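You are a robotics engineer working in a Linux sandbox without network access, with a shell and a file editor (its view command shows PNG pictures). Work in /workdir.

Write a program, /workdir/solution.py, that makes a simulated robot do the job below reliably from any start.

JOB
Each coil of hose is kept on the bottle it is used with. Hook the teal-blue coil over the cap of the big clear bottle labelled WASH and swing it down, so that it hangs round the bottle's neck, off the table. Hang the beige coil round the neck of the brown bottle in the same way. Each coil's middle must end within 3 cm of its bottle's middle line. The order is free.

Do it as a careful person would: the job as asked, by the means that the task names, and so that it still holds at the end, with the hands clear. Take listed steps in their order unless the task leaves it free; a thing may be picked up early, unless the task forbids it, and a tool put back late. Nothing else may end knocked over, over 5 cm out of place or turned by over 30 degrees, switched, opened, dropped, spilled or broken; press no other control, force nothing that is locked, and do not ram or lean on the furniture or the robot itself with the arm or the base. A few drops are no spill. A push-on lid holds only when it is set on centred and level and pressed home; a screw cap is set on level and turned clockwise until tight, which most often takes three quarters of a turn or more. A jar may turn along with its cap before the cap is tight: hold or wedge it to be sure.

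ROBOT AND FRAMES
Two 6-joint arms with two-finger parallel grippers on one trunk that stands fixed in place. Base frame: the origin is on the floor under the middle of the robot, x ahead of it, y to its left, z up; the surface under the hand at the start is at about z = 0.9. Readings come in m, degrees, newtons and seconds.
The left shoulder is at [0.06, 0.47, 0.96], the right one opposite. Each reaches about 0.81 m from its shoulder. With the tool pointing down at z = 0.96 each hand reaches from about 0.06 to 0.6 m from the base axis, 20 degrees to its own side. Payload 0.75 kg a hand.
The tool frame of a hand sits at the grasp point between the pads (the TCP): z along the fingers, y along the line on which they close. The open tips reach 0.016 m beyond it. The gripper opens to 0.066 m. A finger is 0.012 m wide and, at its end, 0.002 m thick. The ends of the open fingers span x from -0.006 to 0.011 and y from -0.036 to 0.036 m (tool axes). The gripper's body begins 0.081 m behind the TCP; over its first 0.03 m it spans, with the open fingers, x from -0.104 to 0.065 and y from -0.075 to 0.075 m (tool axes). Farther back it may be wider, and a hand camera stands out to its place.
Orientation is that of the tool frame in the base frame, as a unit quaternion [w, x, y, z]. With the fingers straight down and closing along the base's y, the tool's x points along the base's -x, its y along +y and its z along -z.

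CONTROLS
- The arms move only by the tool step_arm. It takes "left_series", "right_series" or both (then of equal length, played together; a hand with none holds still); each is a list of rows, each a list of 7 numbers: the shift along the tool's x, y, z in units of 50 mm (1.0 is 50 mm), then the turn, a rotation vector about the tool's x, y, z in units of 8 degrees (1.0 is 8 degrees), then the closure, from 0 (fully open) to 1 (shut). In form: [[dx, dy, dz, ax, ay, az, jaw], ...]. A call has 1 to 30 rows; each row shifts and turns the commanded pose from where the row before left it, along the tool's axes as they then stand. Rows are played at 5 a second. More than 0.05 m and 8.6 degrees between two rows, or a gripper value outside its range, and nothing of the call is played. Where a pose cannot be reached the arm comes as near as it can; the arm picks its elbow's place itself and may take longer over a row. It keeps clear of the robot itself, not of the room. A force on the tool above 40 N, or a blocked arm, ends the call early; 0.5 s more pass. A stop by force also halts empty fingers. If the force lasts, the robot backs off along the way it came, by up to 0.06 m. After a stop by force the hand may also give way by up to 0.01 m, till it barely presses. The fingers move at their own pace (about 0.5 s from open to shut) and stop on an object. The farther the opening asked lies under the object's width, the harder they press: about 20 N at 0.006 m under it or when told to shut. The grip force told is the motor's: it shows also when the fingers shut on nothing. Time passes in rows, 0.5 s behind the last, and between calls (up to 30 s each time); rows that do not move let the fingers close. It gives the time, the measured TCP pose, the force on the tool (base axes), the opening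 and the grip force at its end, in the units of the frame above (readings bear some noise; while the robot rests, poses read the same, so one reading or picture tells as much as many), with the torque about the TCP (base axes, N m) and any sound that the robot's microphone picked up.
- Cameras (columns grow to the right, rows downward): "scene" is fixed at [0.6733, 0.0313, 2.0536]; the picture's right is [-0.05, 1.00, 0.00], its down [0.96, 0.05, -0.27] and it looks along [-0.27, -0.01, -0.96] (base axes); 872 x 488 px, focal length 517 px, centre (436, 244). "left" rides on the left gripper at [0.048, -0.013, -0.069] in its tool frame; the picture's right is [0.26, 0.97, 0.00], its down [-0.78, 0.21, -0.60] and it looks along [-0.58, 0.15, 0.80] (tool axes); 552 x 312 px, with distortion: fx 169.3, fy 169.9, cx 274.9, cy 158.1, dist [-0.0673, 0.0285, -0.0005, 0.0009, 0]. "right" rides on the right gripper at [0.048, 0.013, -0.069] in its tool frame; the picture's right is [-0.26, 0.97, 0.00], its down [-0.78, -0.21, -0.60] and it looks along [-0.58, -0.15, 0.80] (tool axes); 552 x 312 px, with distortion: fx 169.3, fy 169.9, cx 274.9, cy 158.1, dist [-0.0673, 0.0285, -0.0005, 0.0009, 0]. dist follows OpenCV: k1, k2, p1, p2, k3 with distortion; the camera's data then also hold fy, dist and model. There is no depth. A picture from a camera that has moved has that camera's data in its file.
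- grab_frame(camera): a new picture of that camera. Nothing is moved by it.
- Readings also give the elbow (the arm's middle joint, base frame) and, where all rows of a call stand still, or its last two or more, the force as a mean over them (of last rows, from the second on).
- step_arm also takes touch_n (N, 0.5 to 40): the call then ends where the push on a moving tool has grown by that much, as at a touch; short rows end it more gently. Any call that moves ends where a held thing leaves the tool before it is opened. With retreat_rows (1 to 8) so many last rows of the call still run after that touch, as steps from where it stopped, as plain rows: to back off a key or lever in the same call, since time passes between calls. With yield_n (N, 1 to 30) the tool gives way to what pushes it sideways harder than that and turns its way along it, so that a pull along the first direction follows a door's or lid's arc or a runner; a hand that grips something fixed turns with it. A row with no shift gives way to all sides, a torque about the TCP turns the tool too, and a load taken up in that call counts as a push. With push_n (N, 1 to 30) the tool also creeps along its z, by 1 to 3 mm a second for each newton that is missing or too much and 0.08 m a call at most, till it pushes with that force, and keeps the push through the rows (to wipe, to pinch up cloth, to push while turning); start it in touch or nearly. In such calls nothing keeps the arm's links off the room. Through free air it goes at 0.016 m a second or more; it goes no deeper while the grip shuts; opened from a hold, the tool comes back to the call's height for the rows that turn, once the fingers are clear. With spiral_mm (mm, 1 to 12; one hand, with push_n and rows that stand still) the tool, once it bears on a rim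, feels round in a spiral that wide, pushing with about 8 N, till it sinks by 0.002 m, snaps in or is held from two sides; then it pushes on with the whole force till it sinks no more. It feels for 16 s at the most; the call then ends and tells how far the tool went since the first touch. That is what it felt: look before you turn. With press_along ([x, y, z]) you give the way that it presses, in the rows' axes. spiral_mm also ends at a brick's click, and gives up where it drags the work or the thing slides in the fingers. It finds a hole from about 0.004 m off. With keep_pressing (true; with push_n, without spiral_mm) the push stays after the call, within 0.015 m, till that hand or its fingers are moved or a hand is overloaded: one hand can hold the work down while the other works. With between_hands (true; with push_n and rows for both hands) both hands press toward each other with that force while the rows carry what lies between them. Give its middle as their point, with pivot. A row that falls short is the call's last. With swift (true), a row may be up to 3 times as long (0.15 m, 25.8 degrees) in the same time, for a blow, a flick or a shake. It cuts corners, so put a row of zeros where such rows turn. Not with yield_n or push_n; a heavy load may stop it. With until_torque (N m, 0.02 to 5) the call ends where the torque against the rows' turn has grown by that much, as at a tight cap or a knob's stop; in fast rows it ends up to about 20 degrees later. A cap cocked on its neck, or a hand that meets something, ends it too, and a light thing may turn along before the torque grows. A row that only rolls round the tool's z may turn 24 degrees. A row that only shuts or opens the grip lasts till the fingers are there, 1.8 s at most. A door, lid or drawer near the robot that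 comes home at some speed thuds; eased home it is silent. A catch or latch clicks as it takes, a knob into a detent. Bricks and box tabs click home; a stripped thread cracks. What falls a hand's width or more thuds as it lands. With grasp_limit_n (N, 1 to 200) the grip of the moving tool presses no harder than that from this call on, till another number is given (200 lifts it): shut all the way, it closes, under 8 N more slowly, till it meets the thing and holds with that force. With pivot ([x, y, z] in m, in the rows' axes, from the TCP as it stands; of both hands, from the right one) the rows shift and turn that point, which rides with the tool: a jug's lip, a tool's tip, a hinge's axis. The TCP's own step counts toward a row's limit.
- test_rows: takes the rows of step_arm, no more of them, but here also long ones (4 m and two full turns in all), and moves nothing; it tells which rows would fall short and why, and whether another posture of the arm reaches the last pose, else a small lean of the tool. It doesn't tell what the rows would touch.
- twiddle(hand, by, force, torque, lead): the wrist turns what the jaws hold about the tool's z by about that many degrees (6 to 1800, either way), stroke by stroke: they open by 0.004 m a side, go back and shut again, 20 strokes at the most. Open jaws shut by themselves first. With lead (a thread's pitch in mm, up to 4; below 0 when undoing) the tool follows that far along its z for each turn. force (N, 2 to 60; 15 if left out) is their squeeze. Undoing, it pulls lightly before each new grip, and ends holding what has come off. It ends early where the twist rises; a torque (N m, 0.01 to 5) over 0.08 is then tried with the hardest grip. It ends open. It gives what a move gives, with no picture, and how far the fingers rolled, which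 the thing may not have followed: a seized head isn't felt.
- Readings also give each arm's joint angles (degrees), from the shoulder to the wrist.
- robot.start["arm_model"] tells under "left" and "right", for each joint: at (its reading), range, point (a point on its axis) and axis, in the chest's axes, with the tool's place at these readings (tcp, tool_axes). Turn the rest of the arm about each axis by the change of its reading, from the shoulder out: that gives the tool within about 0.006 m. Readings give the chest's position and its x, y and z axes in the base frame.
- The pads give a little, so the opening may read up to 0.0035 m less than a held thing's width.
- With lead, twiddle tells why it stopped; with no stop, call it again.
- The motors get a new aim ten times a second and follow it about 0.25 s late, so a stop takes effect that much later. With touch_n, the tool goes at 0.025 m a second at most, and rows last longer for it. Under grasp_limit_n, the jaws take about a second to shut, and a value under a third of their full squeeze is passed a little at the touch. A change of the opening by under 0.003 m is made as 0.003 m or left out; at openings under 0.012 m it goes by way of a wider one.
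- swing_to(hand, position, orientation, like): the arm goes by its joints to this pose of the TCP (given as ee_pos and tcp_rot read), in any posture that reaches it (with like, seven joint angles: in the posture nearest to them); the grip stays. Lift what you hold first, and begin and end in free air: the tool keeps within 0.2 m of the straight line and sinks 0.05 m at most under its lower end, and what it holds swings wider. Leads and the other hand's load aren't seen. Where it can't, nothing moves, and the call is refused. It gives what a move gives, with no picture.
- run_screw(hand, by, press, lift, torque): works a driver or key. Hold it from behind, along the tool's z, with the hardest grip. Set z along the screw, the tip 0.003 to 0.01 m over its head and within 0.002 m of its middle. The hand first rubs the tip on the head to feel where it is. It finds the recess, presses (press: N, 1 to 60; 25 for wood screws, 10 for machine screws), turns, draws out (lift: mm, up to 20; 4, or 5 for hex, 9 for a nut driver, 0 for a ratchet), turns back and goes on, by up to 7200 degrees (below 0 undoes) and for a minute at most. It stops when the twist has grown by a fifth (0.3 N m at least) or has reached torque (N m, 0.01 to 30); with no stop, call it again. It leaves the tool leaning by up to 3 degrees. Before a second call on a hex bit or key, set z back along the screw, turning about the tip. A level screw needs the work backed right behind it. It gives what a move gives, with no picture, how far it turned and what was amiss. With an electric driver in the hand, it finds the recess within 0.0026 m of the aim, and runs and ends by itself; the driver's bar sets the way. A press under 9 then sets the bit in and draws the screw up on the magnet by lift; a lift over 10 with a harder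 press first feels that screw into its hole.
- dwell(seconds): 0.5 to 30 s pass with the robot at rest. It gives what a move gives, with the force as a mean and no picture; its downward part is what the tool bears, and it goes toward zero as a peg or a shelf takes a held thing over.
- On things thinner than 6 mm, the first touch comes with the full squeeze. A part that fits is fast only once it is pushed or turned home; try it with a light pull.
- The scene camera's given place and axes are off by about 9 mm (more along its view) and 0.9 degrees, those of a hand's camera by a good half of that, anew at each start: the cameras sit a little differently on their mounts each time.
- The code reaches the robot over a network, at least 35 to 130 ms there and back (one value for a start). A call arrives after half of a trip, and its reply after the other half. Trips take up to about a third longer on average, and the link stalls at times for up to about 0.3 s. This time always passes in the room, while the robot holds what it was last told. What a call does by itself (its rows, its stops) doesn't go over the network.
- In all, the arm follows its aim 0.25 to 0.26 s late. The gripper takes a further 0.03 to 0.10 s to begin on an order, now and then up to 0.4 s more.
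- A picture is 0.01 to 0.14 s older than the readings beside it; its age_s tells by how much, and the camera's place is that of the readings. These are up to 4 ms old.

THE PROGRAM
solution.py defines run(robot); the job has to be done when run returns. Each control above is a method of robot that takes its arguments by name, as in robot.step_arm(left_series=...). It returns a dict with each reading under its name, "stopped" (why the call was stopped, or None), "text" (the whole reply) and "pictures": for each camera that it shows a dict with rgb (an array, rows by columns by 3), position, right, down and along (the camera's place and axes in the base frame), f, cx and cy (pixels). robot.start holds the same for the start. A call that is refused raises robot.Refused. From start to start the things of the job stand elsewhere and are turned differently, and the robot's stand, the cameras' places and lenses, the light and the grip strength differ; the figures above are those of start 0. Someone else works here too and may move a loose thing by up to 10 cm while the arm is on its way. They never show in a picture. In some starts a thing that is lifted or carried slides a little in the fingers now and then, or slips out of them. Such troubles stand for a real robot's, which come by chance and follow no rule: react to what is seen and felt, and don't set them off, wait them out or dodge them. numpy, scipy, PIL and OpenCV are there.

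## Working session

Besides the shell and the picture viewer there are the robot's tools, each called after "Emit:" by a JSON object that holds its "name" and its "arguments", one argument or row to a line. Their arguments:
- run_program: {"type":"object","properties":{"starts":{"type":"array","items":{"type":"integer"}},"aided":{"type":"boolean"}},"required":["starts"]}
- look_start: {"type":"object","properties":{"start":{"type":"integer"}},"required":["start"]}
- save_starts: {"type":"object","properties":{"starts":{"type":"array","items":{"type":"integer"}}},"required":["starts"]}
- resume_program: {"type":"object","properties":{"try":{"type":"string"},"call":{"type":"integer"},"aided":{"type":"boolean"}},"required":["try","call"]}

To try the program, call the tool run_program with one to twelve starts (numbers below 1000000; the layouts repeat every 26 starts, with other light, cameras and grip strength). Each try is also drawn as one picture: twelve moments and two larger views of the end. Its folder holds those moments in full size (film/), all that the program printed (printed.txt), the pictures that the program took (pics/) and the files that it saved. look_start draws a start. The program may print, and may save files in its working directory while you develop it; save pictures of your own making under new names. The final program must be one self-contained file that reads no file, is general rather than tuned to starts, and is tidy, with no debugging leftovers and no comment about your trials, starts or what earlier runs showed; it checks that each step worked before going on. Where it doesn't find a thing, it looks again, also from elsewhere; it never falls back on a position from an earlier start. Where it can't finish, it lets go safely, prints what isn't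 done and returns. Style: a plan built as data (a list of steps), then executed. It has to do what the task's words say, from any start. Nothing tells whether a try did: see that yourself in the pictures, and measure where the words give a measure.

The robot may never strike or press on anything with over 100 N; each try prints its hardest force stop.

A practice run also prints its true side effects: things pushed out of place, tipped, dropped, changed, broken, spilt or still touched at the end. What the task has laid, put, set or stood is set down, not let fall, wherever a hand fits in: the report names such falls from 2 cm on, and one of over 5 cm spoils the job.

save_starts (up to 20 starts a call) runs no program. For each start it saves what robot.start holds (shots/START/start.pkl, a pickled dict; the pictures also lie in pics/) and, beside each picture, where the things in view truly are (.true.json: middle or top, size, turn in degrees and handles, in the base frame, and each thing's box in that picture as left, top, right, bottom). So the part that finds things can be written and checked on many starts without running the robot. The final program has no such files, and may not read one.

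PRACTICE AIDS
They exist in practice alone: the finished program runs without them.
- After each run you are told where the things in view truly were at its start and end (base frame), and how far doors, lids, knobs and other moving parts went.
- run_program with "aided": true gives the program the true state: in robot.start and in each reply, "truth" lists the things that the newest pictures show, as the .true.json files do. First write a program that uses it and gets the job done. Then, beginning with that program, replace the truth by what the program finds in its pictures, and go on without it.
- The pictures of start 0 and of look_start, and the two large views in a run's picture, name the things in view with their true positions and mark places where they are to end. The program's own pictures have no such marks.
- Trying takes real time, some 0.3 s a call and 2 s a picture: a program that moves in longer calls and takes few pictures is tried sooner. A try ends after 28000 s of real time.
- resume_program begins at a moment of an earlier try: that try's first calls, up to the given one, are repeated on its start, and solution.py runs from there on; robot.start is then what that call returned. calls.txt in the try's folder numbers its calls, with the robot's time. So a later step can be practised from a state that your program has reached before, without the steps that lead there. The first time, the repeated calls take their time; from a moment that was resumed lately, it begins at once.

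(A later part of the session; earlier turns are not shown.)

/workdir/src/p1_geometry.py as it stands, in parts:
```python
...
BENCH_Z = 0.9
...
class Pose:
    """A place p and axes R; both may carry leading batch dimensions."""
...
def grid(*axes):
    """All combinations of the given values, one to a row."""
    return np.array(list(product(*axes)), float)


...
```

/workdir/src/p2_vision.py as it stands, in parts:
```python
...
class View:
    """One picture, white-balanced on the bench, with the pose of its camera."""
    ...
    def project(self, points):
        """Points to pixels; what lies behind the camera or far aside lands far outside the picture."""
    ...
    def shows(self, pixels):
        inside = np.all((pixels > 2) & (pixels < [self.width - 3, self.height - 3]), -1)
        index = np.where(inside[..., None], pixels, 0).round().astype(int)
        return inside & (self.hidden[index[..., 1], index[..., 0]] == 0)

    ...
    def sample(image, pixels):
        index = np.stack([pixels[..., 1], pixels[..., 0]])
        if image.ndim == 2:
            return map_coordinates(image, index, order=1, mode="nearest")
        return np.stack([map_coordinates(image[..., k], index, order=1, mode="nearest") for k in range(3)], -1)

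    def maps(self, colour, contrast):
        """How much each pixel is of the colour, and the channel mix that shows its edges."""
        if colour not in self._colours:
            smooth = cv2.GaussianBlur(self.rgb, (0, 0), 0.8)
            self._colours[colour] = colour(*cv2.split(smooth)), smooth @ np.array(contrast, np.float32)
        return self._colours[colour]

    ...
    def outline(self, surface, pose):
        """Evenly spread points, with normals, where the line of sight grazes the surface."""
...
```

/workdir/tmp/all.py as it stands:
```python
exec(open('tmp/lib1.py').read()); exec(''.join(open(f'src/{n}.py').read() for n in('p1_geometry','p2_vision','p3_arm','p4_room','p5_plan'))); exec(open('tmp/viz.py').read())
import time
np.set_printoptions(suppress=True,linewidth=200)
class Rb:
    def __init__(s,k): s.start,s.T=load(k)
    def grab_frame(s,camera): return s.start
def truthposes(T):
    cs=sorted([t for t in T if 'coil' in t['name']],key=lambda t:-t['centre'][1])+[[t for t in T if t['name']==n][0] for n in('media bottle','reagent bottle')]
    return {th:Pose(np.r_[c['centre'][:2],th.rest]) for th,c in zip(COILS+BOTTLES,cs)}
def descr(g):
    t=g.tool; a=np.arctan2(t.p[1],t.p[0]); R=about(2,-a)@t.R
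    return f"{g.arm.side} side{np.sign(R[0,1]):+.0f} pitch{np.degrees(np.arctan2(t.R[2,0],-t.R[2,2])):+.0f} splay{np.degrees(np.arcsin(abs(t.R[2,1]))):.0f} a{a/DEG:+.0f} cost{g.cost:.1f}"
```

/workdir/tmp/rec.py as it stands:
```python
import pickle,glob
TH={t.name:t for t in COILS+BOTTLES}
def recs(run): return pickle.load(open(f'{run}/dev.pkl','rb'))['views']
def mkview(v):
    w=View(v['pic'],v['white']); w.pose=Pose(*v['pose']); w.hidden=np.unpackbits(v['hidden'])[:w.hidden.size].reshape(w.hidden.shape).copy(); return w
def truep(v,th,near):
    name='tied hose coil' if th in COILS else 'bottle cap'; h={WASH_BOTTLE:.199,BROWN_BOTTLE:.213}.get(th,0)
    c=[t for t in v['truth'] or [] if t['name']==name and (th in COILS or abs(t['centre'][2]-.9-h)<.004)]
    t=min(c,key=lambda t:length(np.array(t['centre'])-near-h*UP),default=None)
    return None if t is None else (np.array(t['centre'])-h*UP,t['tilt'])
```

Emit:
{"name": "run_program", "arguments": {
  "starts": [58,66,67,75,76,59],
  "aided": true
}}

```text
start 58: the program ran to its end; ended at 130 s after 98 calls; force stops 0; side effects: none; picture: runs/011_start58/film.png
truly, at the start (base frame, m): tied hose coil middle [0.61, 0.12, 0.913], turned -68.0 degrees; media bottle middle [0.433, 0.259, 1.004], turned 9.0 degrees; tied hose coil middle [0.477, -0.175, 0.913], turned -4.0 degrees; reagent bottle middle [0.44, -0.017, 1.01], turned 153.0 degrees; bottle cap middle [0.433, 0.259, 1.099], turned 9.0 degrees; beaker middle [0.614, 0.422, 0.94], turned -150.0 degrees; record sheet middle [0.475, 0.775, 0.9], its own corners [[0.572, 0.929, 0.9], [0.362, 0.918, 0.9], [0.378, 0.621, 0.9], [0.588, 0.632, 0.9]], 100% lying open
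truly, at the end (base frame, m): tied hose coil middle [0.435, 0.264, 1.037], turned -103.0 degrees; media bottle middle [0.433, 0.259, 1.004], turned 9.0 degrees; tied hose coil middle [0.431, -0.014, 1.057], turned -54.0 degrees; reagent bottle middle [0.44, -0.017, 1.01], turned 154.0 degrees; bottle cap middle [0.433, 0.259, 1.099], turned 9.0 degrees; beaker middle [0.614, 0.422, 0.94], turned -150.0 degrees; record sheet middle [0.475, 0.775, 0.9], its own corners [[0.572, 0.929, 0.9], [0.362, 0.918, 0.9], [0.378, 0.621, 0.9], [0.588, 0.632, 0.9]], 100% lying open
truly, parts that move: evaporator valve turns from 0 (shut) to 180 (open) degrees: 180 at the start, 180 to 180 on the way, 180 at the end; purge valve turns from 0 (shut) to 180 (open) degrees: 180 at the start, 180 to 180 on the way, 180 at the end; coater valve turns from 0 (shut) to 180 (open) degrees: 180 at the start, 180 to 180 on the way, 180 at the end; upper stand clamp slides from 0 (shut) to 60 (open) mm: -0 at the start, -0 to -0 on the way, -0 at the end; lower stand clamp slides from -70 (shut) to 10 (open) mm: -0 at the start, -0 to -0 on the way, -0 at the end
Done: the teal-blue coil hangs on the WASH bottle, 4 mm from its middle line.
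Done: the beige coil hangs on the brown bottle, 11 mm from its middle line.

start 66: the program ran to its end; ended at 351 s after 235 calls; force stops 0; side effects: none; picture: runs/011_start66/film.png
truly, at the start (base frame, m): tied hose coil middle [0.566, 0.132, 0.913], turned -173.0 degrees; media bottle middle [0.375, 0.159, 1.004], turned -178.0 degrees; tied hose coil middle [0.469, -0.238, 0.913], turned 150.0 degrees; reagent bottle middle [0.478, -0.036, 1.01], turned 29.0 degrees; bottle cap middle [0.375, 0.159, 1.099], turned -178.0 degrees; beaker middle [0.614, 0.372, 0.94], turned -150.0 degrees; record sheet middle [0.475, 0.725, 0.9], its own corners [[0.572, 0.879, 0.9], [0.362, 0.868, 0.9], [0.378, 0.571, 0.9], [0.588, 0.582, 0.9]], 100% lying open; pen middle [0.45, 0.791, 0.906], turned -170.0 degrees
truly, at the end (base frame, m): tied hose coil middle [0.368, 0.158, 1.041], turned -155.0 degrees; media bottle middle [0.375, 0.159, 1.004], turned -178.0 degrees; tied hose coil middle [0.431, -0.257, 0.913], turned -94.0 degrees; reagent bottle middle [0.478, -0.036, 1.01], turned 29.0 degrees; bottle cap middle [0.375, 0.159, 1.099], turned -178.0 degrees; beaker middle [0.614, 0.372, 0.94], turned -150.0 degrees
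truly, parts that move: coater valve turns from 0 (shut) to 180 (open) degrees: 180 at the start, 180 to 180 on the way, 180 at the end; upper stand clamp slides from 0 (shut) to 60 (open) mm: -0 at the start, -0 to -0 on the way, -0 at the end; lower stand clamp slides from -70 (shut) to 10 (open) mm: -0 at the start, -0 to -0 on the way, -0 at the end; evaporator valve turns from 0 (shut) to 180 (open) degrees: 180 at the start, 180 to 180 on the way, 180 at the end
poise: the beige coil does not show in the hand
poise: the beige coil does not show in the hand
carry: the beige coil does not show in the hand
carry: the beige coil does not show in the hand
lift: the beige coil does not show in the hand
carry: the beige coil does not show in the hand
carry: the beige coil does not show in the hand
carry: the beige coil does not show in the hand
carry: the beige coil does not show in the hand
carry: the beige coil does not show in the hand
carry: the beige coil does not show in the hand
carry: the beige coil does not show in the hand
approach: the beige coil does not show in the hand's camera
carry: the beige coil does not show in the hand
verify: the beige coil does not hang on the brown bottle
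Done: the teal-blue coil hangs on the WASH bottle, 7 mm from its middle line.
Not done: the beige coil does not hang on the brown bottle.

start 67: the program ran to its end; ended at 123 s after 91 calls; force stops 0; side effects: none; picture: runs/011_start67/film.png
truly, at the start (base frame, m): tied hose coil middle [0.63, 0.138, 0.913], turned -6.0 degrees; media bottle middle [0.459, 0.033, 1.004], turned 30.0 degrees; tied hose coil middle [0.464, -0.316, 0.913], turned -33.0 degrees; reagent bottle middle [0.458, -0.141, 1.01], turned -11.0 degrees; bottle cap middle [0.457, -0.141, 1.113], turned -11.0 degrees; record sheet middle [0.475, 0.675, 0.9], its own corners [[0.572, 0.829, 0.9], [0.362, 0.818, 0.9], [0.378, 0.521, 0.9], [0.588, 0.532, 0.9]], 100% lying open; pen middle [0.45, 0.741, 0.906], turned -170.0 degrees; beaker middle [0.614, 0.322, 0.94], turned -150.0 degrees
truly, at the end (base frame, m): tied hose coil middle [0.449, 0.027, 1.049], turned -20.0 degrees; media bottle middle [0.459, 0.033, 1.004], turned 30.0 degrees; tied hose coil middle [0.453, -0.141, 1.055], turned -92.0 degrees; reagent bottle middle [0.458, -0.141, 1.01], turned -11.0 degrees; bottle cap middle [0.457, -0.141, 1.113], turned -11.0 degrees; record sheet middle [0.475, 0.675, 0.9], its own corners [[0.572, 0.829, 0.9], [0.362, 0.818, 0.9], [0.378, 0.521, 0.9], [0.588, 0.532, 0.9]], 100% lying open; pen middle [0.45, 0.741, 0.906], turned -170.0 degrees; beaker middle [0.614, 0.322, 0.94], turned -150.0 degrees
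truly, parts that move: coater valve turns from 0 (shut) to 180 (open) degrees: 180 at the start, 180 to 180 on the way, 180 at the end; upper stand clamp slides from 0 (shut) to 60 (open) mm: -0 at the start, -0 to -0 on the way, -0 at the end; lower stand clamp slides from -70 (shut) to 10 (open) mm: -0 at the start, -0 to -0 on the way, -0 at the end
Done: the teal-blue coil hangs on the WASH bottle, 14 mm from its middle line.
Done: the beige coil hangs on the brown bottle, 5 mm from its middle line.

start 75: the program ran to its end; ended at 119 s after 90 calls; force stops 0; side effects: none; picture: runs/011_start75/film.png
truly, at the start (base frame, m): tied hose coil middle [0.661, 0.157, 0.913], turned 3.0 degrees; media bottle middle [0.421, 0.105, 1.004], turned -178.0 degrees; tied hose coil middle [0.524, -0.298, 0.913], turned -44.0 degrees; reagent bottle middle [0.558, -0.131, 1.01], turned 62.0 degrees; bottle cap middle [0.421, 0.105, 1.099], turned -178.0 degrees; record sheet middle [0.525, 0.675, 0.9], its own corners [[0.622, 0.829, 0.9], [0.412, 0.818, 0.9], [0.428, 0.521, 0.9], [0.638, 0.532, 0.9]], 100% lying open; pen middle [0.5, 0.741, 0.906], turned -170.0 degrees; bottle cap middle [0.558, -0.132, 1.113], turned 62.0 degrees
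truly, at the end (base frame, m): tied hose coil middle [0.414, 0.105, 1.04], turned -22.0 degrees; media bottle middle [0.421, 0.105, 1.004], turned -178.0 degrees; tied hose coil middle [0.554, -0.126, 1.055], turned -108.0 degrees; reagent bottle middle [0.558, -0.131, 1.01], turned 62.0 degrees; bottle cap middle [0.421, 0.105, 1.099], turned -178.0 degrees; record sheet middle [0.525, 0.675, 0.9], its own corners [[0.622, 0.829, 0.9], [0.412, 0.818, 0.9], [0.428, 0.521, 0.9], [0.638, 0.532, 0.9]], 100% lying open; pen middle [0.5, 0.741, 0.906], turned -170.0 degrees; bottle cap middle [0.558, -0.132, 1.113], turned 62.0 degrees
truly, parts that move: upper stand clamp slides from 0 (shut) to 60 (open) mm: -0 at the start, -0 to -0 on the way, -0 at the end; lower stand clamp slides from -70 (shut) to 10 (open) mm: -0 at the start, -0 to -0 on the way, -0 at the end; purge valve turns from 0 (shut) to 180 (open) degrees: 180 at the start, 180 to 180 on the way, 180 at the end; evaporator valve turns from 0 (shut) to 180 (open) degrees: 180 at the start, 180 to 180 on the way, 180 at the end; coater valve turns from 0 (shut) to 180 (open) degrees: 180 at the start, 180 to 180 on the way, 180 at the end
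Done: the teal-blue coil hangs on the WASH bottle, 12 mm from its middle line.
Done: the beige coil hangs on the brown bottle, 7 mm from its middle line.

start 76: the program ran to its end; ended at 136 s after 98 calls; force stops 0; side effects: none; picture: runs/011_start76/film.png
truly, at the start (base frame, m): tied hose coil middle [0.643, 0.13, 0.913], turned -94.0 degrees; media bottle middle [0.417, 0.143, 1.004], turned 100.0 degrees; tied hose coil middle [0.521, -0.199, 0.913], turned -96.0 degrees; reagent bottle middle [0.438, -0.042, 1.01], turned -87.0 degrees; bottle cap middle [0.417, 0.143, 1.099], turned 100.0 degrees; beaker middle [0.614, 0.372, 0.94], turned -150.0 degrees; record sheet middle [0.475, 0.725, 0.9], its own corners [[0.572, 0.879, 0.9], [0.362, 0.868, 0.9], [0.378, 0.571, 0.9], [0.588, 0.582, 0.9]], 100% lying open; pen middle [0.45, 0.791, 0.906], turned -170.0 degrees; bottle cap middle [0.438, -0.041, 1.113], turned -87.0 degrees
truly, at the end (base frame, m): tied hose coil middle [0.408, 0.147, 1.043], turned -101.0 degrees; media bottle middle [0.417, 0.143, 1.004], turned 100.0 degrees; tied hose coil middle [0.432, -0.042, 1.054], turned -76.0 degrees; reagent bottle middle [0.438, -0.042, 1.01], turned -87.0 degrees; bottle cap middle [0.417, 0.143, 1.099], turned 100.0 degrees; beaker middle [0.614, 0.372, 0.94], turned -150.0 degrees; record sheet middle [0.475, 0.725, 0.9], its own corners [[0.572, 0.879, 0.9], [0.362, 0.868, 0.9], [0.378, 0.571, 0.9], [0.588, 0.582, 0.9]], 100% lying open; pen middle [0.45, 0.791, 0.906], turned -170.0 degrees; bottle cap middle [0.438, -0.041, 1.113], turned -87.0 degrees
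truly, parts that move: evaporator valve turns from 0 (shut) to 180 (open) degrees: 180 at the start, 180 to 180 on the way, 180 at the end; purge valve turns from 0 (shut) to 180 (open) degrees: 180 at the start, 180 to 180 on the way, 180 at the end; coater valve turns from 0 (shut) to 180 (open) degrees: 180 at the start, 180 to 180 on the way, 180 at the end; upper stand clamp slides from 0 (shut) to 60 (open) mm: -0 at the start, -0 to -0 on the way, -0 at the end; lower stand clamp slides from -70 (shut) to 10 (open) mm: -0 at the start, -0 to -0 on the way, -0 at the end
Done: the teal-blue coil hangs on the WASH bottle, 12 mm from its middle line.
Done: the beige coil hangs on the brown bottle, 7 mm from its middle line.

start 59: the program ran to its end; ended at 139 s after 110 calls; force stops 0; side effects: none; picture: runs/011_start59/film.png
truly, at the start (base frame, m): tied hose coil middle [0.582, 0.19, 0.913], turned 32.0 degrees; media bottle middle [0.33, 0.123, 1.004], turned -109.0 degrees; tied hose coil middle [0.488, -0.071, 0.913], turned 3.0 degrees; reagent bottle middle [0.343, -0.194, 1.01], turned 149.0 degrees; bottle cap middle [0.344, -0.194, 1.113], turned 149.0 degrees; bottle cap middle [0.33, 0.123, 1.099], turned -109.0 degrees; beaker middle [0.564, 0.372, 0.94], turned -150.0 degrees; record sheet middle [0.425, 0.725, 0.9], its own corners [[0.522, 0.879, 0.9], [0.312, 0.868, 0.9], [0.328, 0.571, 0.9], [0.538, 0.582, 0.9]], 100% lying open; note sheet middle [0.62, -0.42, 0.9], its own corners [[0.51, -0.354, 0.9], [0.52, -0.501, 0.9], [0.73, -0.486, 0.9], [0.72, -0.339, 0.9]], 100% lying open; retort stand middle [0.624, 0.402, 1.022], turned -90.0 degrees; upper stand clamp middle [0.704, 0.395, 1.075], slid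 to -0.0 (shut 0.0, open 0.06); pen middle [0.4, 0.791, 0.906], turned -170.0 degrees; paper towel middle [0.631, 0.578, 0.922], its own corners [[0.578, 0.538, 0.9], [0.584, 0.51, 0.947], [0.691, 0.631, 0.942], [0.686, 0.645, 0.908]], 24% lying open; sample cup middle [0.655, 0.525, 0.923], turned -90.0 degrees; lower stand clamp middle [0.704, 0.395, 1.025], slid to -0.0 (shut -0.07, open 0.01)
truly, at the end (base frame, m): tied hose coil middle [0.319, 0.127, 1.049], turned -15.0 degrees; media bottle middle [0.33, 0.123, 1.004], turned -109.0 degrees; tied hose coil middle [0.348, -0.188, 1.055], turned 51.0 degrees; reagent bottle middle [0.343, -0.193, 1.01], turned 149.0 degrees; bottle cap middle [0.344, -0.194, 1.113], turned 149.0 degrees; bottle cap middle [0.33, 0.123, 1.099], turned -109.0 degrees; beaker middle [0.564, 0.372, 0.94], turned -150.0 degrees; record sheet middle [0.425, 0.725, 0.9], its own corners [[0.522, 0.879, 0.9], [0.312, 0.868, 0.9], [0.328, 0.571, 0.9], [0.538, 0.582, 0.9]], 100% lying open; note sheet middle [0.62, -0.42, 0.9], its own corners [[0.51, -0.354, 0.9], [0.52, -0.501, 0.9], [0.73, -0.486, 0.9], [0.72, -0.339, 0.9]], 100% lying open; retort stand middle [0.624, 0.402, 1.022], turned -90.0 degrees; pen middle [0.4, 0.791, 0.906], turned -170.0 degrees; upper stand clamp middle [0.704, 0.395, 1.075], slid to -0.0 (shut 0.0, open 0.06); paper towel middle [0.631, 0.578, 0.922], its own corners [[0.578, 0.538, 0.9], [0.584, 0.51, 0.947], [0.691, 0.631, 0.942], [0.686, 0.645, 0.908]], 24% lying open; sample cup middle [0.655, 0.525, 0.923], turned -90.0 degrees; lower stand clamp middle [0.704, 0.395, 1.025], slid to -0.0 (shut -0.07, open 0.01)
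truly, parts that move: upper stand clamp slides from 0 (shut) to 60 (open) mm: -0 at the start, -0 to -0 on the way, -0 at the end; lower stand clamp slides from -70 (shut) to 10 (open) mm: -0 at the start, -0 to -0 on the way, -0 at the end; evaporator valve turns from 0 (shut) to 180 (open) degrees: 180 at the start, 180 to 180 on the way, 180 at the end; coater valve turns from 0 (shut) to 180 (open) degrees: 180 at the start, 180 to 180 on the way, 180 at the end; purge valve turns from 0 (shut) to 180 (open) degrees: 180 at the start, 180 to 180 on the way, 180 at the end
poise: the teal-blue coil does not keep still in the fingers
Done: the teal-blue coil hangs on the WASH bottle, 17 mm from its middle line.
Done: the beige coil hangs on the brown bottle, 6 mm from its middle line.
```

```bash
cd /workdir; grep -h SNAP runs/011_*/dev.txt | cut -c10-110; grep "beige" runs/011_start66/dev.txt | grep "pic.*right" | head -5 | cut -c1-170; grep "in hand" runs/011_start66/dev.txt | cut -c1-200 | sed -n 5,14p
```

```text
swing_down WASH bottle along 6 aside 0 z 172 tilt 7 | plan 8 z 170 tilt 8 | bottle [0.433, 0.259, 1.0
let_go WASH bottle along 5 aside -2 z 137 tilt 17 | plan 8 z 170 tilt 8 | bottle [0.433, 0.259, 1.004
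swing_down brown bottle along 11 aside -1 z 174 tilt 12 | plan 12 z 180 tilt 13 | bottle [0.44, -0.01
let_go brown bottle along 9 aside -1 z 157 tilt 23 | plan 12 z 180 tilt 13 | bottle [0.44, -0.017, 1.
swing_down WASH bottle along 12 aside -3 z 167 tilt 9 | plan 8 z 170 tilt 8 | bottle [0.33, 0.123, 1.
let_go WASH bottle along 12 aside -2 z 149 tilt 23 | plan 8 z 170 tilt 8 | bottle [0.33, 0.123, 1.004
swing_down brown bottle along 9 aside 4 z 170 tilt 11 | plan 8 z 170 tilt 8 | bottle [0.343, -0.194, 
let_go brown bottle along 7 aside 2 z 155 tilt 19 | plan 8 z 170 tilt 8 | bottle [0.343, -0.193, 1.01
swing_down WASH bottle along 9 aside -1 z 166 tilt 8 | plan 8 z 170 tilt 8 | bottle [0.375, 0.159, 1.
let_go WASH bottle along 7 aside -0 z 141 tilt 21 | plan 8 z 170 tilt 8 | bottle [0.375, 0.159, 1.004
swing_down WASH bottle along 14 aside 2 z 182 tilt 16 | plan 12 z 180 tilt 13 | bottle [0.459, 0.033,
let_go WASH bottle along 11 aside 2 z 149 tilt 22 | plan 12 z 180 tilt 13 | bottle [0.459, 0.033, 1.0
swing_down brown bottle along 7 aside 2 z 170 tilt 6 | plan 8 z 170 tilt 8 | bottle [0.458, -0.141, 1
let_go brown bottle along 5 aside 1 z 155 tilt 12 | plan 8 z 170 tilt 8 | bottle [0.458, -0.141, 1.01
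swing_down WASH bottle along 7 aside -1 z 168 tilt 9 | plan 8 z 170 tilt 8 | bottle [0.421, 0.105, 1.
let_go WASH bottle along 7 aside -2 z 140 tilt 20 | plan 8 z 170 tilt 8 | bottle [0.421, 0.105, 1.004
swing_down brown bottle along 9 aside -3 z 175 tilt 5 | plan 8 z 170 tilt 8 | bottle [0.558, -0.131, 
let_go brown bottle along 6 aside -2 z 155 tilt 17 | plan 8 z 170 tilt 8 | bottle [0.558, -0.131, 1.0
swing_down WASH bottle along 9 aside -2 z 168 tilt 7 | plan 8 z 170 tilt 8 | bottle [0.417, 0.143, 1.
let_go WASH bottle along 7 aside -7 z 143 tilt 24 | plan 8 z 170 tilt 8 | bottle [0.417, 0.143, 1.004
swing_down brown bottle along 7 aside 1 z 168 tilt 8 | plan 8 z 170 tilt 8 | bottle [0.438, -0.042, 1
let_go brown bottle along 6 aside 1 z 154 tilt 15 | plan 8 z 170 tilt 8 | bottle [0.438, -0.042, 1.01
    pic21 right beige coil: score 0.48 (sup 0.58 shown 0.67 n 101) at [0.465, -0.243, 0.889] lean 2.9 ERR [-3.8, -5.1, -23.9] truetilt 0
    pic23 right beige coil: score 0.43 (sup 0.56 shown 0.59 n 113) at [0.465, -0.241, 0.928] lean 7.4 ERR [-4.2, -2.6, 14.8] truetilt 0
    pic41 right beige coil: score 0.57 (sup 0.65 shown 0.75 n 123) at [0.437, -0.227, 0.899] lean 4.2 ERR [3.3, -2.2, -13.6] truetilt 0
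    pic43 right beige coil: score 0.55 (sup 0.64 shown 0.74 n 144) at [0.431, -0.229, 0.911] lean 3.1 ERR [-2.7, -3.5, -1.5] truetilt 0
    pic55 right beige coil: score 0.45 (sup 0.52 shown 0.73 n 110) at [0.449, -0.289, 0.923] lean 4.4 ERR [7.6, -7.5, 9.6] truetilt 0
    pic25 in hand: score 0.53 (sup 0.86 shown 0.38 n 107) at [0.47, -0.243, 0.942] lean 3.1 ERR [-2.4, -3.3, 0.9] truetilt 0 change [-3.2, -0.3, -4.2] [-0.   3.3 -4.3] pinch [54.8, 0.0, 2.6]
    pic27 in hand: score 0.48 (sup 0.78 shown 0.39 n 100) at [0.408, -0.099, 1.186] lean 22.4 ERR [-1.8, -1.7, -4.7] truetilt 22 change [-0.6, -0.1, -0.5] [-0.  -0.6 -0.8] pinch [54.7, 0.0, 1.9]
    pic29 in hand: score 0.30 (sup 0.49 shown 0.38 n 67) at [0.47, -0.034, 1.177] lean 20.1 ERR [0.2, -1.7, -3.6] truetilt 24 change [0.0, 0.0, 0.0] [0. 0. 0.] pinch [54.7, 0.0, 1.9]
    pic31 in hand: score 0.34 (sup 0.53 shown 0.41 n 72) at [0.407, -0.092, 1.19] lean 26.4 ERR [-4.4, -0.6, -5.2] truetilt 17 change [-1.3, -4.2, 1.7] [-1.7  8.8 -1. ] pinch [49.3, 0.0, 11.5]
    pic33 in hand: score 0.31 (sup 0.47 shown 0.44 n 77) at [0.484, -0.041, 1.176] lean 20.0 ERR [-3.0, 0.1, -5.4] truetilt 17 change [0.0, 0.0, 0.0] [0. 0. 0.] pinch [49.3, 0.0, 11.5]
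    pic35 in hand: score 0.33 (sup 0.49 shown 0.46 n 76) at [0.408, -0.091, 1.192] lean 19.9 ERR [-3.4, -1.2, -5.5] truetilt 17 change [0.0, 0.0, 0.0] [0. 0. 0.] pinch [49.3, 0.0, 11.5]
    pic37 in hand: score 0.33 (sup 0.49 shown 0.46 n 88) at [0.377, -0.059, 1.191] lean 30.6 ERR [-2.9, -1.2, -0.7] truetilt 14 change [0.0, 0.0, 0.0] [0. 0. 0.] pinch [49.3, 0.0, 11.5]
    pic45 in hand: score 0.34 (sup 0.48 shown 0.50 n 84) at [0.434, -0.228, 0.935] lean 0.2 ERR [-4.2, 4.2, 1.4] truetilt 1 change [0.0, 0.0, 0.0] [0. 0. 0.] pinch [55.0, -0.8, 1.3]
    pic47 in hand: score 0.26 (sup 0.37 shown 0.48 n 61) at [0.418, -0.093, 1.188] lean 7.6 ERR [12.7, -0.0, 3.4] truetilt 13 change [0.0, 0.0, 0.0] [0. 0. 0.] pinch [55.0, -0.8, 1.3]
    pic49 in hand: score 0.31 (sup 0.42 shown 0.53 n 76) at [0.439, -0.111, 1.189] lean 24.8 ERR [10.1, 4.5, -1.2] truetilt 31 change [0.0, 0.0, 0.0] [0. 0. 0.] pinch [55.0, -0.8, 1.3]
```

```bash
cd /workdir && cat tmp/viz.py; cat > tmp/show.py <<'E'
exec(open('tmp/all.py').read()); exec(open('tmp/rec.py').read())
import sys
run=sys.argv[1]; ns=list(map(int,sys.argv[2:])); V=recs(run); ims=[]
for n in ns:
    v=[v for v in V if v['n']==n][0]; w=mkview(v); th=TH[v['thing']]
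    im=v['pic']['rgb'][...,::-1].copy()
    lk=(w.maps(th.parts[0].colour,th.parts[0].contrast)[0]*255).astype(np.uint8); lk=np.dstack([lk]*3); lk[w.hidden>0]=lk[w.hidden>0]//2+np.uint8([60,0,0])
    if v['seen'] is not None:
        for p in w.project(w.outline(th.parts[0].surface,Pose(*v['seen']))[0]):
            if np.abs(p).max()<2000: cv2.circle(lk,tuple(int(x) for x in p.round()),1,(0,0,255),-1)
    print(n,v['white']); ims.append(np.hstack([im,lk]))
cv2.imwrite('tmp/a.png',np.vstack(ims))
E
grep "in hand" runs/011_start66/dev.txt | awk '{print $1}' | tr '\n' ' '
```

```text
def overlay(view,items,scale=2,crop=None):
    im=np.clip(view.rgb*215,0,255).astype(np.uint8)[...,::-1].copy()
    im[view.hidden>0]=(im[view.hidden>0]*0.6+np.array([60,0,60])).astype(np.uint8)
    im=cv2.resize(im,None,fx=scale,fy=scale,interpolation=cv2.INTER_CUBIC)
    for th,pose in items:
        for part in th.parts:
            P,N=view.outline(part.surface,pose)
            if not len(P): continue
            off,sh=view.edges(P,N,part.colour,part.contrast,3)
            ok=np.abs(off/view.pixel_size(P))<1.5
            for uv,o,s_ in zip(view.project(P),ok,sh):
                if s_ and np.abs(uv).max()<3000: cv2.circle(im,tuple(np.round(((uv+.5)*scale-.5)*16).astype(int).tolist()),14,(0,255,0) if o else (0,0,255),-1,cv2.LINE_AA,4)
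    if crop is not None:
        uv,h=crop; im=cv2.getRectSubPix(im,(int(2*h*scale),)*2,(float(uv[0]*scale),float(uv[1]*scale)))
    return im
def sheet(ims,n,name='tmp/a.png'):
    ims=list(ims)
    while len(ims)%n: ims.append(ims[0]*0)
    cv2.imwrite(name,np.vstack([np.hstack(ims[i:i+n]) for i in range(0,len(ims),n)]))
pic9 pic11 pic13 pic15 pic25 pic27 pic29 pic31 pic33 pic35 pic37 pic45 pic47 pic49 pic51 pic59 pic61 pic63 pic65 pic67 pic78 pic80 
```

```bash
cd /workdir && python tmp/show.py runs/011_start66 21 23 29 47
```

```text
21 [254.97136 254.9868  254.9912 ]
23 [254.8027  254.75716 254.6711 ]
29 [267.17154 263.05066 234.7463 ]
47 [263.3842  260.9274  240.78815]
```

View /workdir/tmp/a.png

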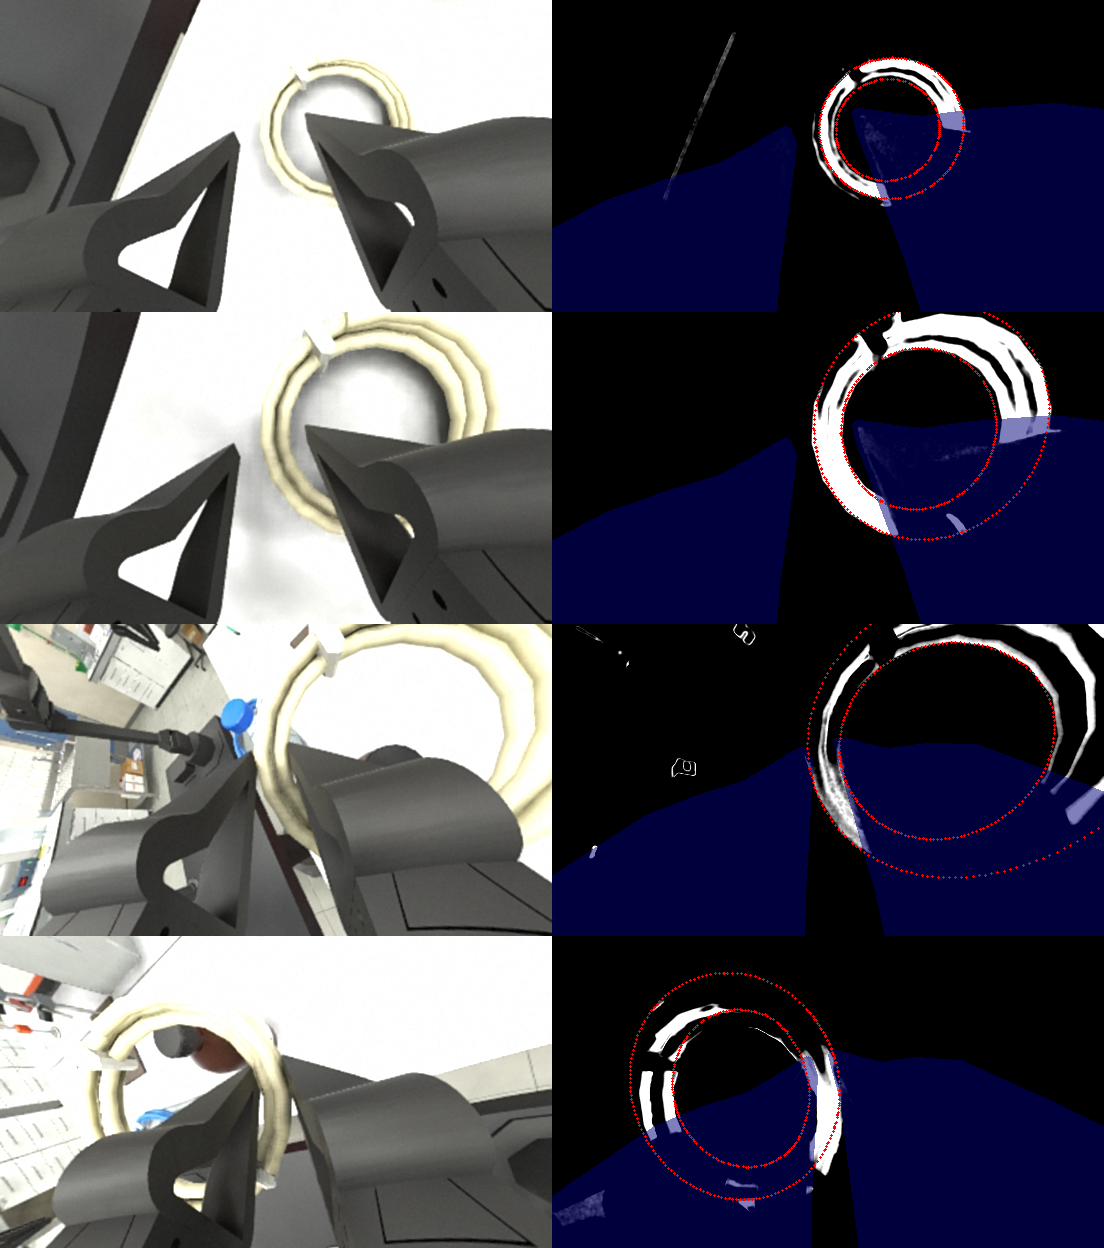

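Emit:
{"name": "save_starts", "arguments": {
  "starts": [66,100,101,102,103,104,105,106,107,108,109,110,111,112,113,114,115,116,117,118]
}}

```text
shots/66: start.pkl, pics/000_scene.true.json, pics/000_right.true.json, pics/000_left.true.json
shots/100: start.pkl, pics/000_scene.true.json, pics/000_right.true.json, pics/000_left.true.json
shots/101: start.pkl, pics/000_scene.true.json, pics/000_right.true.json, pics/000_left.true.json
shots/102: start.pkl, pics/000_scene.true.json, pics/000_right.true.json, pics/000_left.true.json
shots/103: start.pkl, pics/000_scene.true.json, pics/000_right.true.json, pics/000_left.true.json
shots/104: start.pkl, pics/000_scene.true.json, pics/000_right.true.json, pics/000_left.true.json
shots/105: start.pkl, pics/000_scene.true.json, pics/000_right.true.json, pics/000_left.true.json
shots/106: start.pkl, pics/000_scene.true.json, pics/000_right.true.json, pics/000_left.true.json
shots/107: start.pkl, pics/000_scene.true.json, pics/000_right.true.json, pics/000_left.true.json
shots/108: start.pkl, pics/000_scene.true.json, pics/000_right.true.json, pics/000_left.true.json
shots/109: start.pkl, pics/000_scene.true.json, pics/000_right.true.json, pics/000_left.true.json
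shots/110: start.pkl, pics/000_scene.true.json, pics/000_right.true.json, pics/000_left.true.json
shots/111: start.pkl, pics/000_scene.true.json, pics/000_right.true.json, pics/000_left.true.json
shots/112: start.pkl, pics/000_scene.true.json, pics/000_right.true.json, pics/000_left.true.json
shots/113: start.pkl, pics/000_scene.true.json, pics/000_right.true.json, pics/000_left.true.json
shots/114: start.pkl, pics/000_scene.true.json, pics/000_right.true.json, pics/000_left.true.json
shots/115: start.pkl, pics/000_scene.true.json, pics/000_right.true.json, pics/000_left.true.json
shots/116: start.pkl, pics/000_scene.true.json, pics/000_right.true.json, pics/000_left.true.json
shots/117: start.pkl, pics/000_scene.true.json, pics/000_right.true.json, pics/000_left.true.json
shots/118: start.pkl, pics/000_scene.true.json, pics/000_right.true.json, pics/000_left.true.json
```

```bash
cd /workdir && cat > tmp/expo.py <<'E'
exec(open('tmp/all.py').read())
import os
rows=[]
for k in sorted(map(int,os.listdir('shots'))):
    rb=Rb(k); out=[]
    for cam in('scene','left','right'):
        pic=rb.start['pictures'][cam]; v=View(pic); raw=pic['rgb'].astype(np.float32)
        px=v.project(grid(np.arange(0.3,0.75,0.01),np.arange(-0.5,0.6,0.01),[BENCH_Z])); s=v.sample(raw,px[v.shows(px)]); s=s[s.min(1)>110]
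        clip=(s.max(1)>250).mean() if len(s) else -1
        t=v.white/v.white.mean()
        if cam!='scene':
            f=raw[250:305,np.r_[10:110,440:540]].reshape(-1,3); m=f.mean(0); out.append(f"{cam[0]} L{v.white.mean():4.0f} clip{clip:.2f} t{t[0]-t[1]:+.3f},{t[2]-t[1]:+.3f} fing{m.mean():3.0f} {(m[0]-m[1])/m.mean():+.3f},{(m[2]-m[1])/m.mean():+.3f}")
        else: out.append(f"s L{v.white.mean():4.0f} clip{clip:.2f} t{t[0]-t[1]:+.3f},{t[2]-t[1]:+.3f}")
    print(f"{k:3d} "+" | ".join(out))
E
python tmp/expo.py | awk 'NR%2==1 || $1==66'
```

```text
  0 s L 236 clip0.02 t-0.029,+0.020 | l L 219 clip0.00 t-0.047,+0.001 fing 53 -0.067,-0.011 | r L 244 clip0.64 t-0.078,+0.073 fing 48 -0.093,+0.038
  2 s L 232 clip0.04 t+0.046,-0.026 | l L 243 clip0.12 t-0.018,-0.003 fing 88 -0.017,-0.032 | r L 255 clip0.72 t+0.035,-0.015 fing 46 +0.048,-0.059
  4 s L 226 clip0.02 t-0.057,+0.043 | l L 234 clip0.03 t-0.015,-0.005 fing 38 -0.004,-0.051 | r L 212 clip0.00 t+0.000,+0.007 fing 28 +0.014,-0.042
  6 s L 231 clip0.06 t+0.023,+0.003 | l L 255 clip0.60 t-0.014,+0.019 fing 59 -0.001,-0.024 | r L 240 clip0.04 t-0.003,+0.008 fing 51 +0.006,-0.069
  8 s L 218 clip0.00 t+0.028,-0.035 | l L 226 clip0.00 t+0.019,-0.018 fing 37 +0.057,-0.081 | r L 232 clip0.00 t+0.027,-0.018 fing 34 +0.076,-0.130
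 10 s L 237 clip0.01 t+0.012,-0.012 | l L 244 clip0.16 t+0.016,-0.009 fing 43 +0.034,-0.047 | r L 208 clip0.00 t+0.016,-0.018 fing 27 +0.045,-0.102
 12 s L 202 clip0.00 t+0.030,+0.007 | l L 216 clip0.00 t-0.022,+0.032 fing 35 -0.010,+0.002 | r L 254 clip0.56 t+0.000,+0.009 fing 37 +0.007,-0.030
 14 s L 200 clip0.00 t+0.019,-0.009 | l L 195 clip0.00 t+0.020,-0.021 fing 34 +0.048,-0.074 | r L 244 clip0.18 t+0.009,+0.022 fing 35 +0.028,-0.027
 16 s L 228 clip0.00 t+0.021,+0.003 | l L 227 clip0.00 t-0.011,+0.015 fing 36 -0.003,-0.014 | r L 252 clip0.56 t+0.020,+0.019 fing 40 +0.039,-0.031
 18 s L 214 clip0.00 t-0.056,+0.028 | l L 246 clip0.38 t-0.061,+0.036 fing 53 -0.061,-0.001 | r L 203 clip0.00 t-0.015,+0.013 fing 29 -0.011,-0.029
 20 s L 215 clip0.00 t-0.003,-0.021 | l L 215 clip0.00 t-0.013,-0.013 fing 37 -0.003,-0.068 | r L 250 clip0.38 t-0.024,-0.003 fing 33 -0.015,-0.085
 22 s L 218 clip0.00 t+0.002,-0.013 | l L 215 clip0.00 t-0.030,-0.000 fing 36 -0.027,-0.050 | r L 220 clip0.00 t-0.029,+0.005 fing 33 -0.030,-0.054
 24 s L 213 clip0.00 t-0.037,+0.018 | l L 223 clip0.00 t-0.033,+0.026 fing 36 -0.027,-0.016 | r L 253 clip0.82 t-0.043,+0.018 fing 38 -0.040,-0.074
 26 s L 203 clip0.00 t-0.029,+0.005 | l L 253 clip0.70 t+0.042,-0.032 fing 45 +0.068,-0.084 | r L 222 clip0.00 t+0.001,-0.001 fing 34 +0.020,-0.070
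 28 s L 241 clip0.19 t-0.042,+0.034 | l L 246 clip0.67 t-0.127,+0.078 fing 40 -0.152,+0.056 | r L 219 clip0.00 t-0.062,+0.055 fing 30 -0.073,+0.024
 30 s L 182 clip0.00 t-0.007,+0.026 | l L 212 clip0.00 t-0.009,+0.022 fing 41 +0.001,-0.015 | r L 241 clip0.20 t+0.041,-0.003 fing 35 +0.072,-0.067
 32 s L 201 clip0.00 t+0.018,+0.027 | l L 218 clip0.06 t-0.056,+0.065 fing 40 -0.054,+0.038 | r L 228 clip0.00 t+0.027,-0.003 fing 32 +0.055,-0.046
 34 s L 238 clip0.10 t-0.041,+0.014 | l L 230 clip0.01 t-0.030,+0.006 fing 40 -0.029,-0.040 | r L 237 clip0.00 t+0.012,-0.023 fing 38 +0.029,-0.078
 36 s L 238 clip0.12 t+0.035,-0.012 | l L 249 clip0.31 t-0.007,+0.016 fing 42 +0.004,-0.016 | r L 255 clip0.63 t+0.022,+0.004 fing 39 +0.054,-0.055
 38 s L 209 clip0.00 t+0.002,+0.014 | l L 206 clip0.00 t+0.015,-0.007 fing 32 +0.043,-0.061 | r L 244 clip0.04 t-0.011,+0.012 fing 34 +0.000,-0.039
 66 s L 242 clip0.19 t-0.044,+0.019 | l L 237 clip0.06 t-0.023,-0.017 fing 49 -0.011,-0.066 | r L 255 clip0.78 t-0.003,-0.016 fing 41 +0.020,-0.107
101 s L 231 clip0.14 t-0.040,+0.073 | l L 253 clip0.56 t-0.029,+0.062 fing102 -0.027,+0.036 | r L 240 clip0.07 t+0.017,+0.021 fing 48 +0.021,-0.021
103 s L 239 clip0.21 t+0.045,-0.027 | l L 220 clip0.02 t+0.033,-0.012 fing 39 +0.061,-0.060 | r L 251 clip0.49 t+0.018,-0.003 fing 37 +0.043,-0.056
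105 s L 216 clip0.00 t+0.016,-0.001 | l L 242 clip0.11 t+0.004,+0.011 fing 83 +0.008,-0.021 | r L 247 clip0.39 t-0.033,+0.028 fing 37 -0.025,-0.017
107 s L 202 clip0.00 t-0.008,+0.051 | l L 240 clip0.10 t-0.026,+0.006 fing 83 -0.036,-0.012 | r L 242 clip0.02 t-0.009,+0.023 fing 33 -0.007,-0.001
109 s L 230 clip0.00 t+0.011,+0.002 | l L 227 clip0.03 t-0.048,+0.032 fing 30 -0.050,+0.010 | r L 252 clip0.55 t+0.006,-0.021 fing 35 +0.035,-0.087
111 s L 209 clip0.00 t-0.017,+0.041 | l L 246 clip0.33 t+0.008,+0.053 fing 42 +0.031,+0.024 | r L 221 clip0.00 t+0.017,+0.002 fing 43 +0.032,-0.068
113 s L 225 clip0.01 t+0.011,-0.004 | l L 228 clip0.01 t-0.008,+0.010 fing 37 +0.003,-0.034 | r L 221 clip0.00 t-0.028,+0.024 fing 42 -0.020,-0.041
115 s L 239 clip0.14 t-0.050,-0.003 | l L 202 clip0.00 t+0.045,-0.061 fing 74 +0.049,-0.105 | r L 247 clip0.22 t-0.010,-0.027 fing 62 -0.005,-0.106
117 s L 238 clip0.12 t+0.015,-0.012 | l L 210 clip0.00 t+0.014,-0.022 fing 34 +0.039,-0.083 | r L 227 clip0.00 t+0.017,-0.025 fing 33 +0.062,-0.115
```

Emit:
{"name": "save_starts", "arguments": {
  "starts": [58,59,67,75,76]
}}

```text
shots/58: start.pkl, pics/000_scene.true.json, pics/000_right.true.json, pics/000_left.true.json
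shots/59: start.pkl, pics/000_scene.true.json, pics/000_right.true.json, pics/000_left.true.json
shots/67: start.pkl, pics/000_scene.true.json, pics/000_right.true.json, pics/000_left.true.json
shots/75: start.pkl, pics/000_scene.true.json, pics/000_right.true.json, pics/000_left.true.json
shots/76: start.pkl, pics/000_scene.true.json, pics/000_right.true.json, pics/000_left.true.json
```

```bash
cd /workdir && cat > tmp/tints.py <<'E'
exec(open('tmp/all.py').read()); exec(open('tmp/rec.py').read())
for run in sorted(glob.glob('runs/01[01]_*')):
    k=int(run.split('start')[1]); rb=Rb(k); V=recs(run)
    for cam in('left','right'):
        w0=View(rb.start['pictures'][cam]).white; f=lambda w:f"{w.mean():.0f}({100*(w[0]/w[1]-1):+.0f},{100*(w[2]/w[1]-1):+.0f})"
        ws={v['n']:v['white'] for v in V if v['cam']==cam}
        print(k,cam[0],f(w0),'|',' '.join(f(w) for w in list(ws.values())[:8]))
E
python tmp/tints.py
```

```text
0 l 219(-5,+0) | 227(-5,+0) 219(-5,+0) 219(-5,+0) 207(-6,+2) 211(-6,+2) 195(-6,+1) 215(-5,+1) 207(-5,+1)
0 r 244(-8,+7) | 243(-9,+8) 242(-8,+8) 242(-8,+8) 246(-8,+6) 234(-8,+7) 222(-8,+7) 243(-8,+7)
1 l 224(-4,+3) | 202(-5,+3) 212(-5,+3) 201(-5,+3) 224(-5,+3) 235(-4,+3) 232(-5,+3) 226(-4,+3)
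1 r 234(+1,+1) | 219(+0,+1) 219(+0,+1) 221(+0,+1) 224(+1,+0) 223(+1,+1) 250(+1,+0)
11 l 255(-2,+1) | 208(-2,+1) 228(-2,+1) 214(-2,+1) 219(-2,+1) 224(-2,+1) 228(-2,+1) 250(-2,+1)
11 r 214(+0,-0) | 210(+0,-0) 221(+0,-0) 216(+0,-0) 215(+0,-1) 223(+0,-1) 210(+1,-2)
3 l 223(-2,-0) | 226(-2,-0) 190(-2,-0) 190(-2,-0) 193(-2,-0) 210(-2,-0) 223(-2,-0) 207(-2,-0)
3 r 216(+2,-1) | 213(+3,-1) 225(+2,-1) 252(+3,-1) 210(+2,-1) 227(+2,-1) 227(+2,-1)
58 l 217(+3,+0) | 192(+3,+1) 198(+3,+0) 219(+3,+0) 213(+3,+0) 199(+3,+0) 225(+3,+0) 217(+3,+0)
58 r 217(+2,-1) | 196(+2,-1) 182(+2,-1) 179(+3,-1) 180(+2,-2) 172(+2,-2) 186(+2,-2)
59 l 245(-3,+1) | 227(-3,+1) 222(-3,+2) 228(-3,+2) 241(-3,+2) 231(-3,+2) 231(-3,+2) 244(-3,+2) 243(-3,+2)
59 r 220(-3,+2) | 237(-3,+2) 241(-3,+2) 231(-3,+2) 243(-3,+2) 229(-3,+2) 241(-3,+2)
66 l 237(-2,-2) | 235(-2,-1) 232(-2,-2) 213(-3,-2) 203(-3,-2) 224(-2,-2) 208(-2,-2) 215(-2,-1)
66 r 255(-0,-2) | 255(-0,+0) 255(+0,-0) 255(-0,-0) 255(-1,-3) 255(+2,-11) 255(+0,-6) 255(-0,-8) 255(+1,-8)
67 l 243(+1,-2) | 205(+1,-2) 221(+0,-1) 205(+1,-1) 209(+0,-1) 252(+1,-1) 235(+1,-1) 253(+1,-1)
67 r 191(-2,-1) | 225(-2,-1) 211(-2,-1) 203(-2,-1) 207(-2,-1) 211(-2,-1) 210(-2,-1)
75 l 254(-6,+6) | 251(-5,+7) 224(-5,+6) 247(-5,+7) 251(-5,+7) 223(-5,+7) 226(-5,+6) 223(-5,+6) 227(-5,+6)
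75 r 230(-3,+4) | 195(-4,+5) 198(-4,+5) 204(-4,+5) 196(-4,+5) 199(-4,+5) 219(-4,+5)
76 l 230(-3,+2) | 233(-3,+2) 220(-3,+2) 202(-3,+2) 229(-3,+2) 216(-3,+2) 211(-3,+2) 210(-3,+2)
76 r 241(-2,+1) | 229(-2,+1) 221(-2,+1) 226(-2,+1) 224(-2,+0) 230(-2,+0) 225(-2,-0)
```

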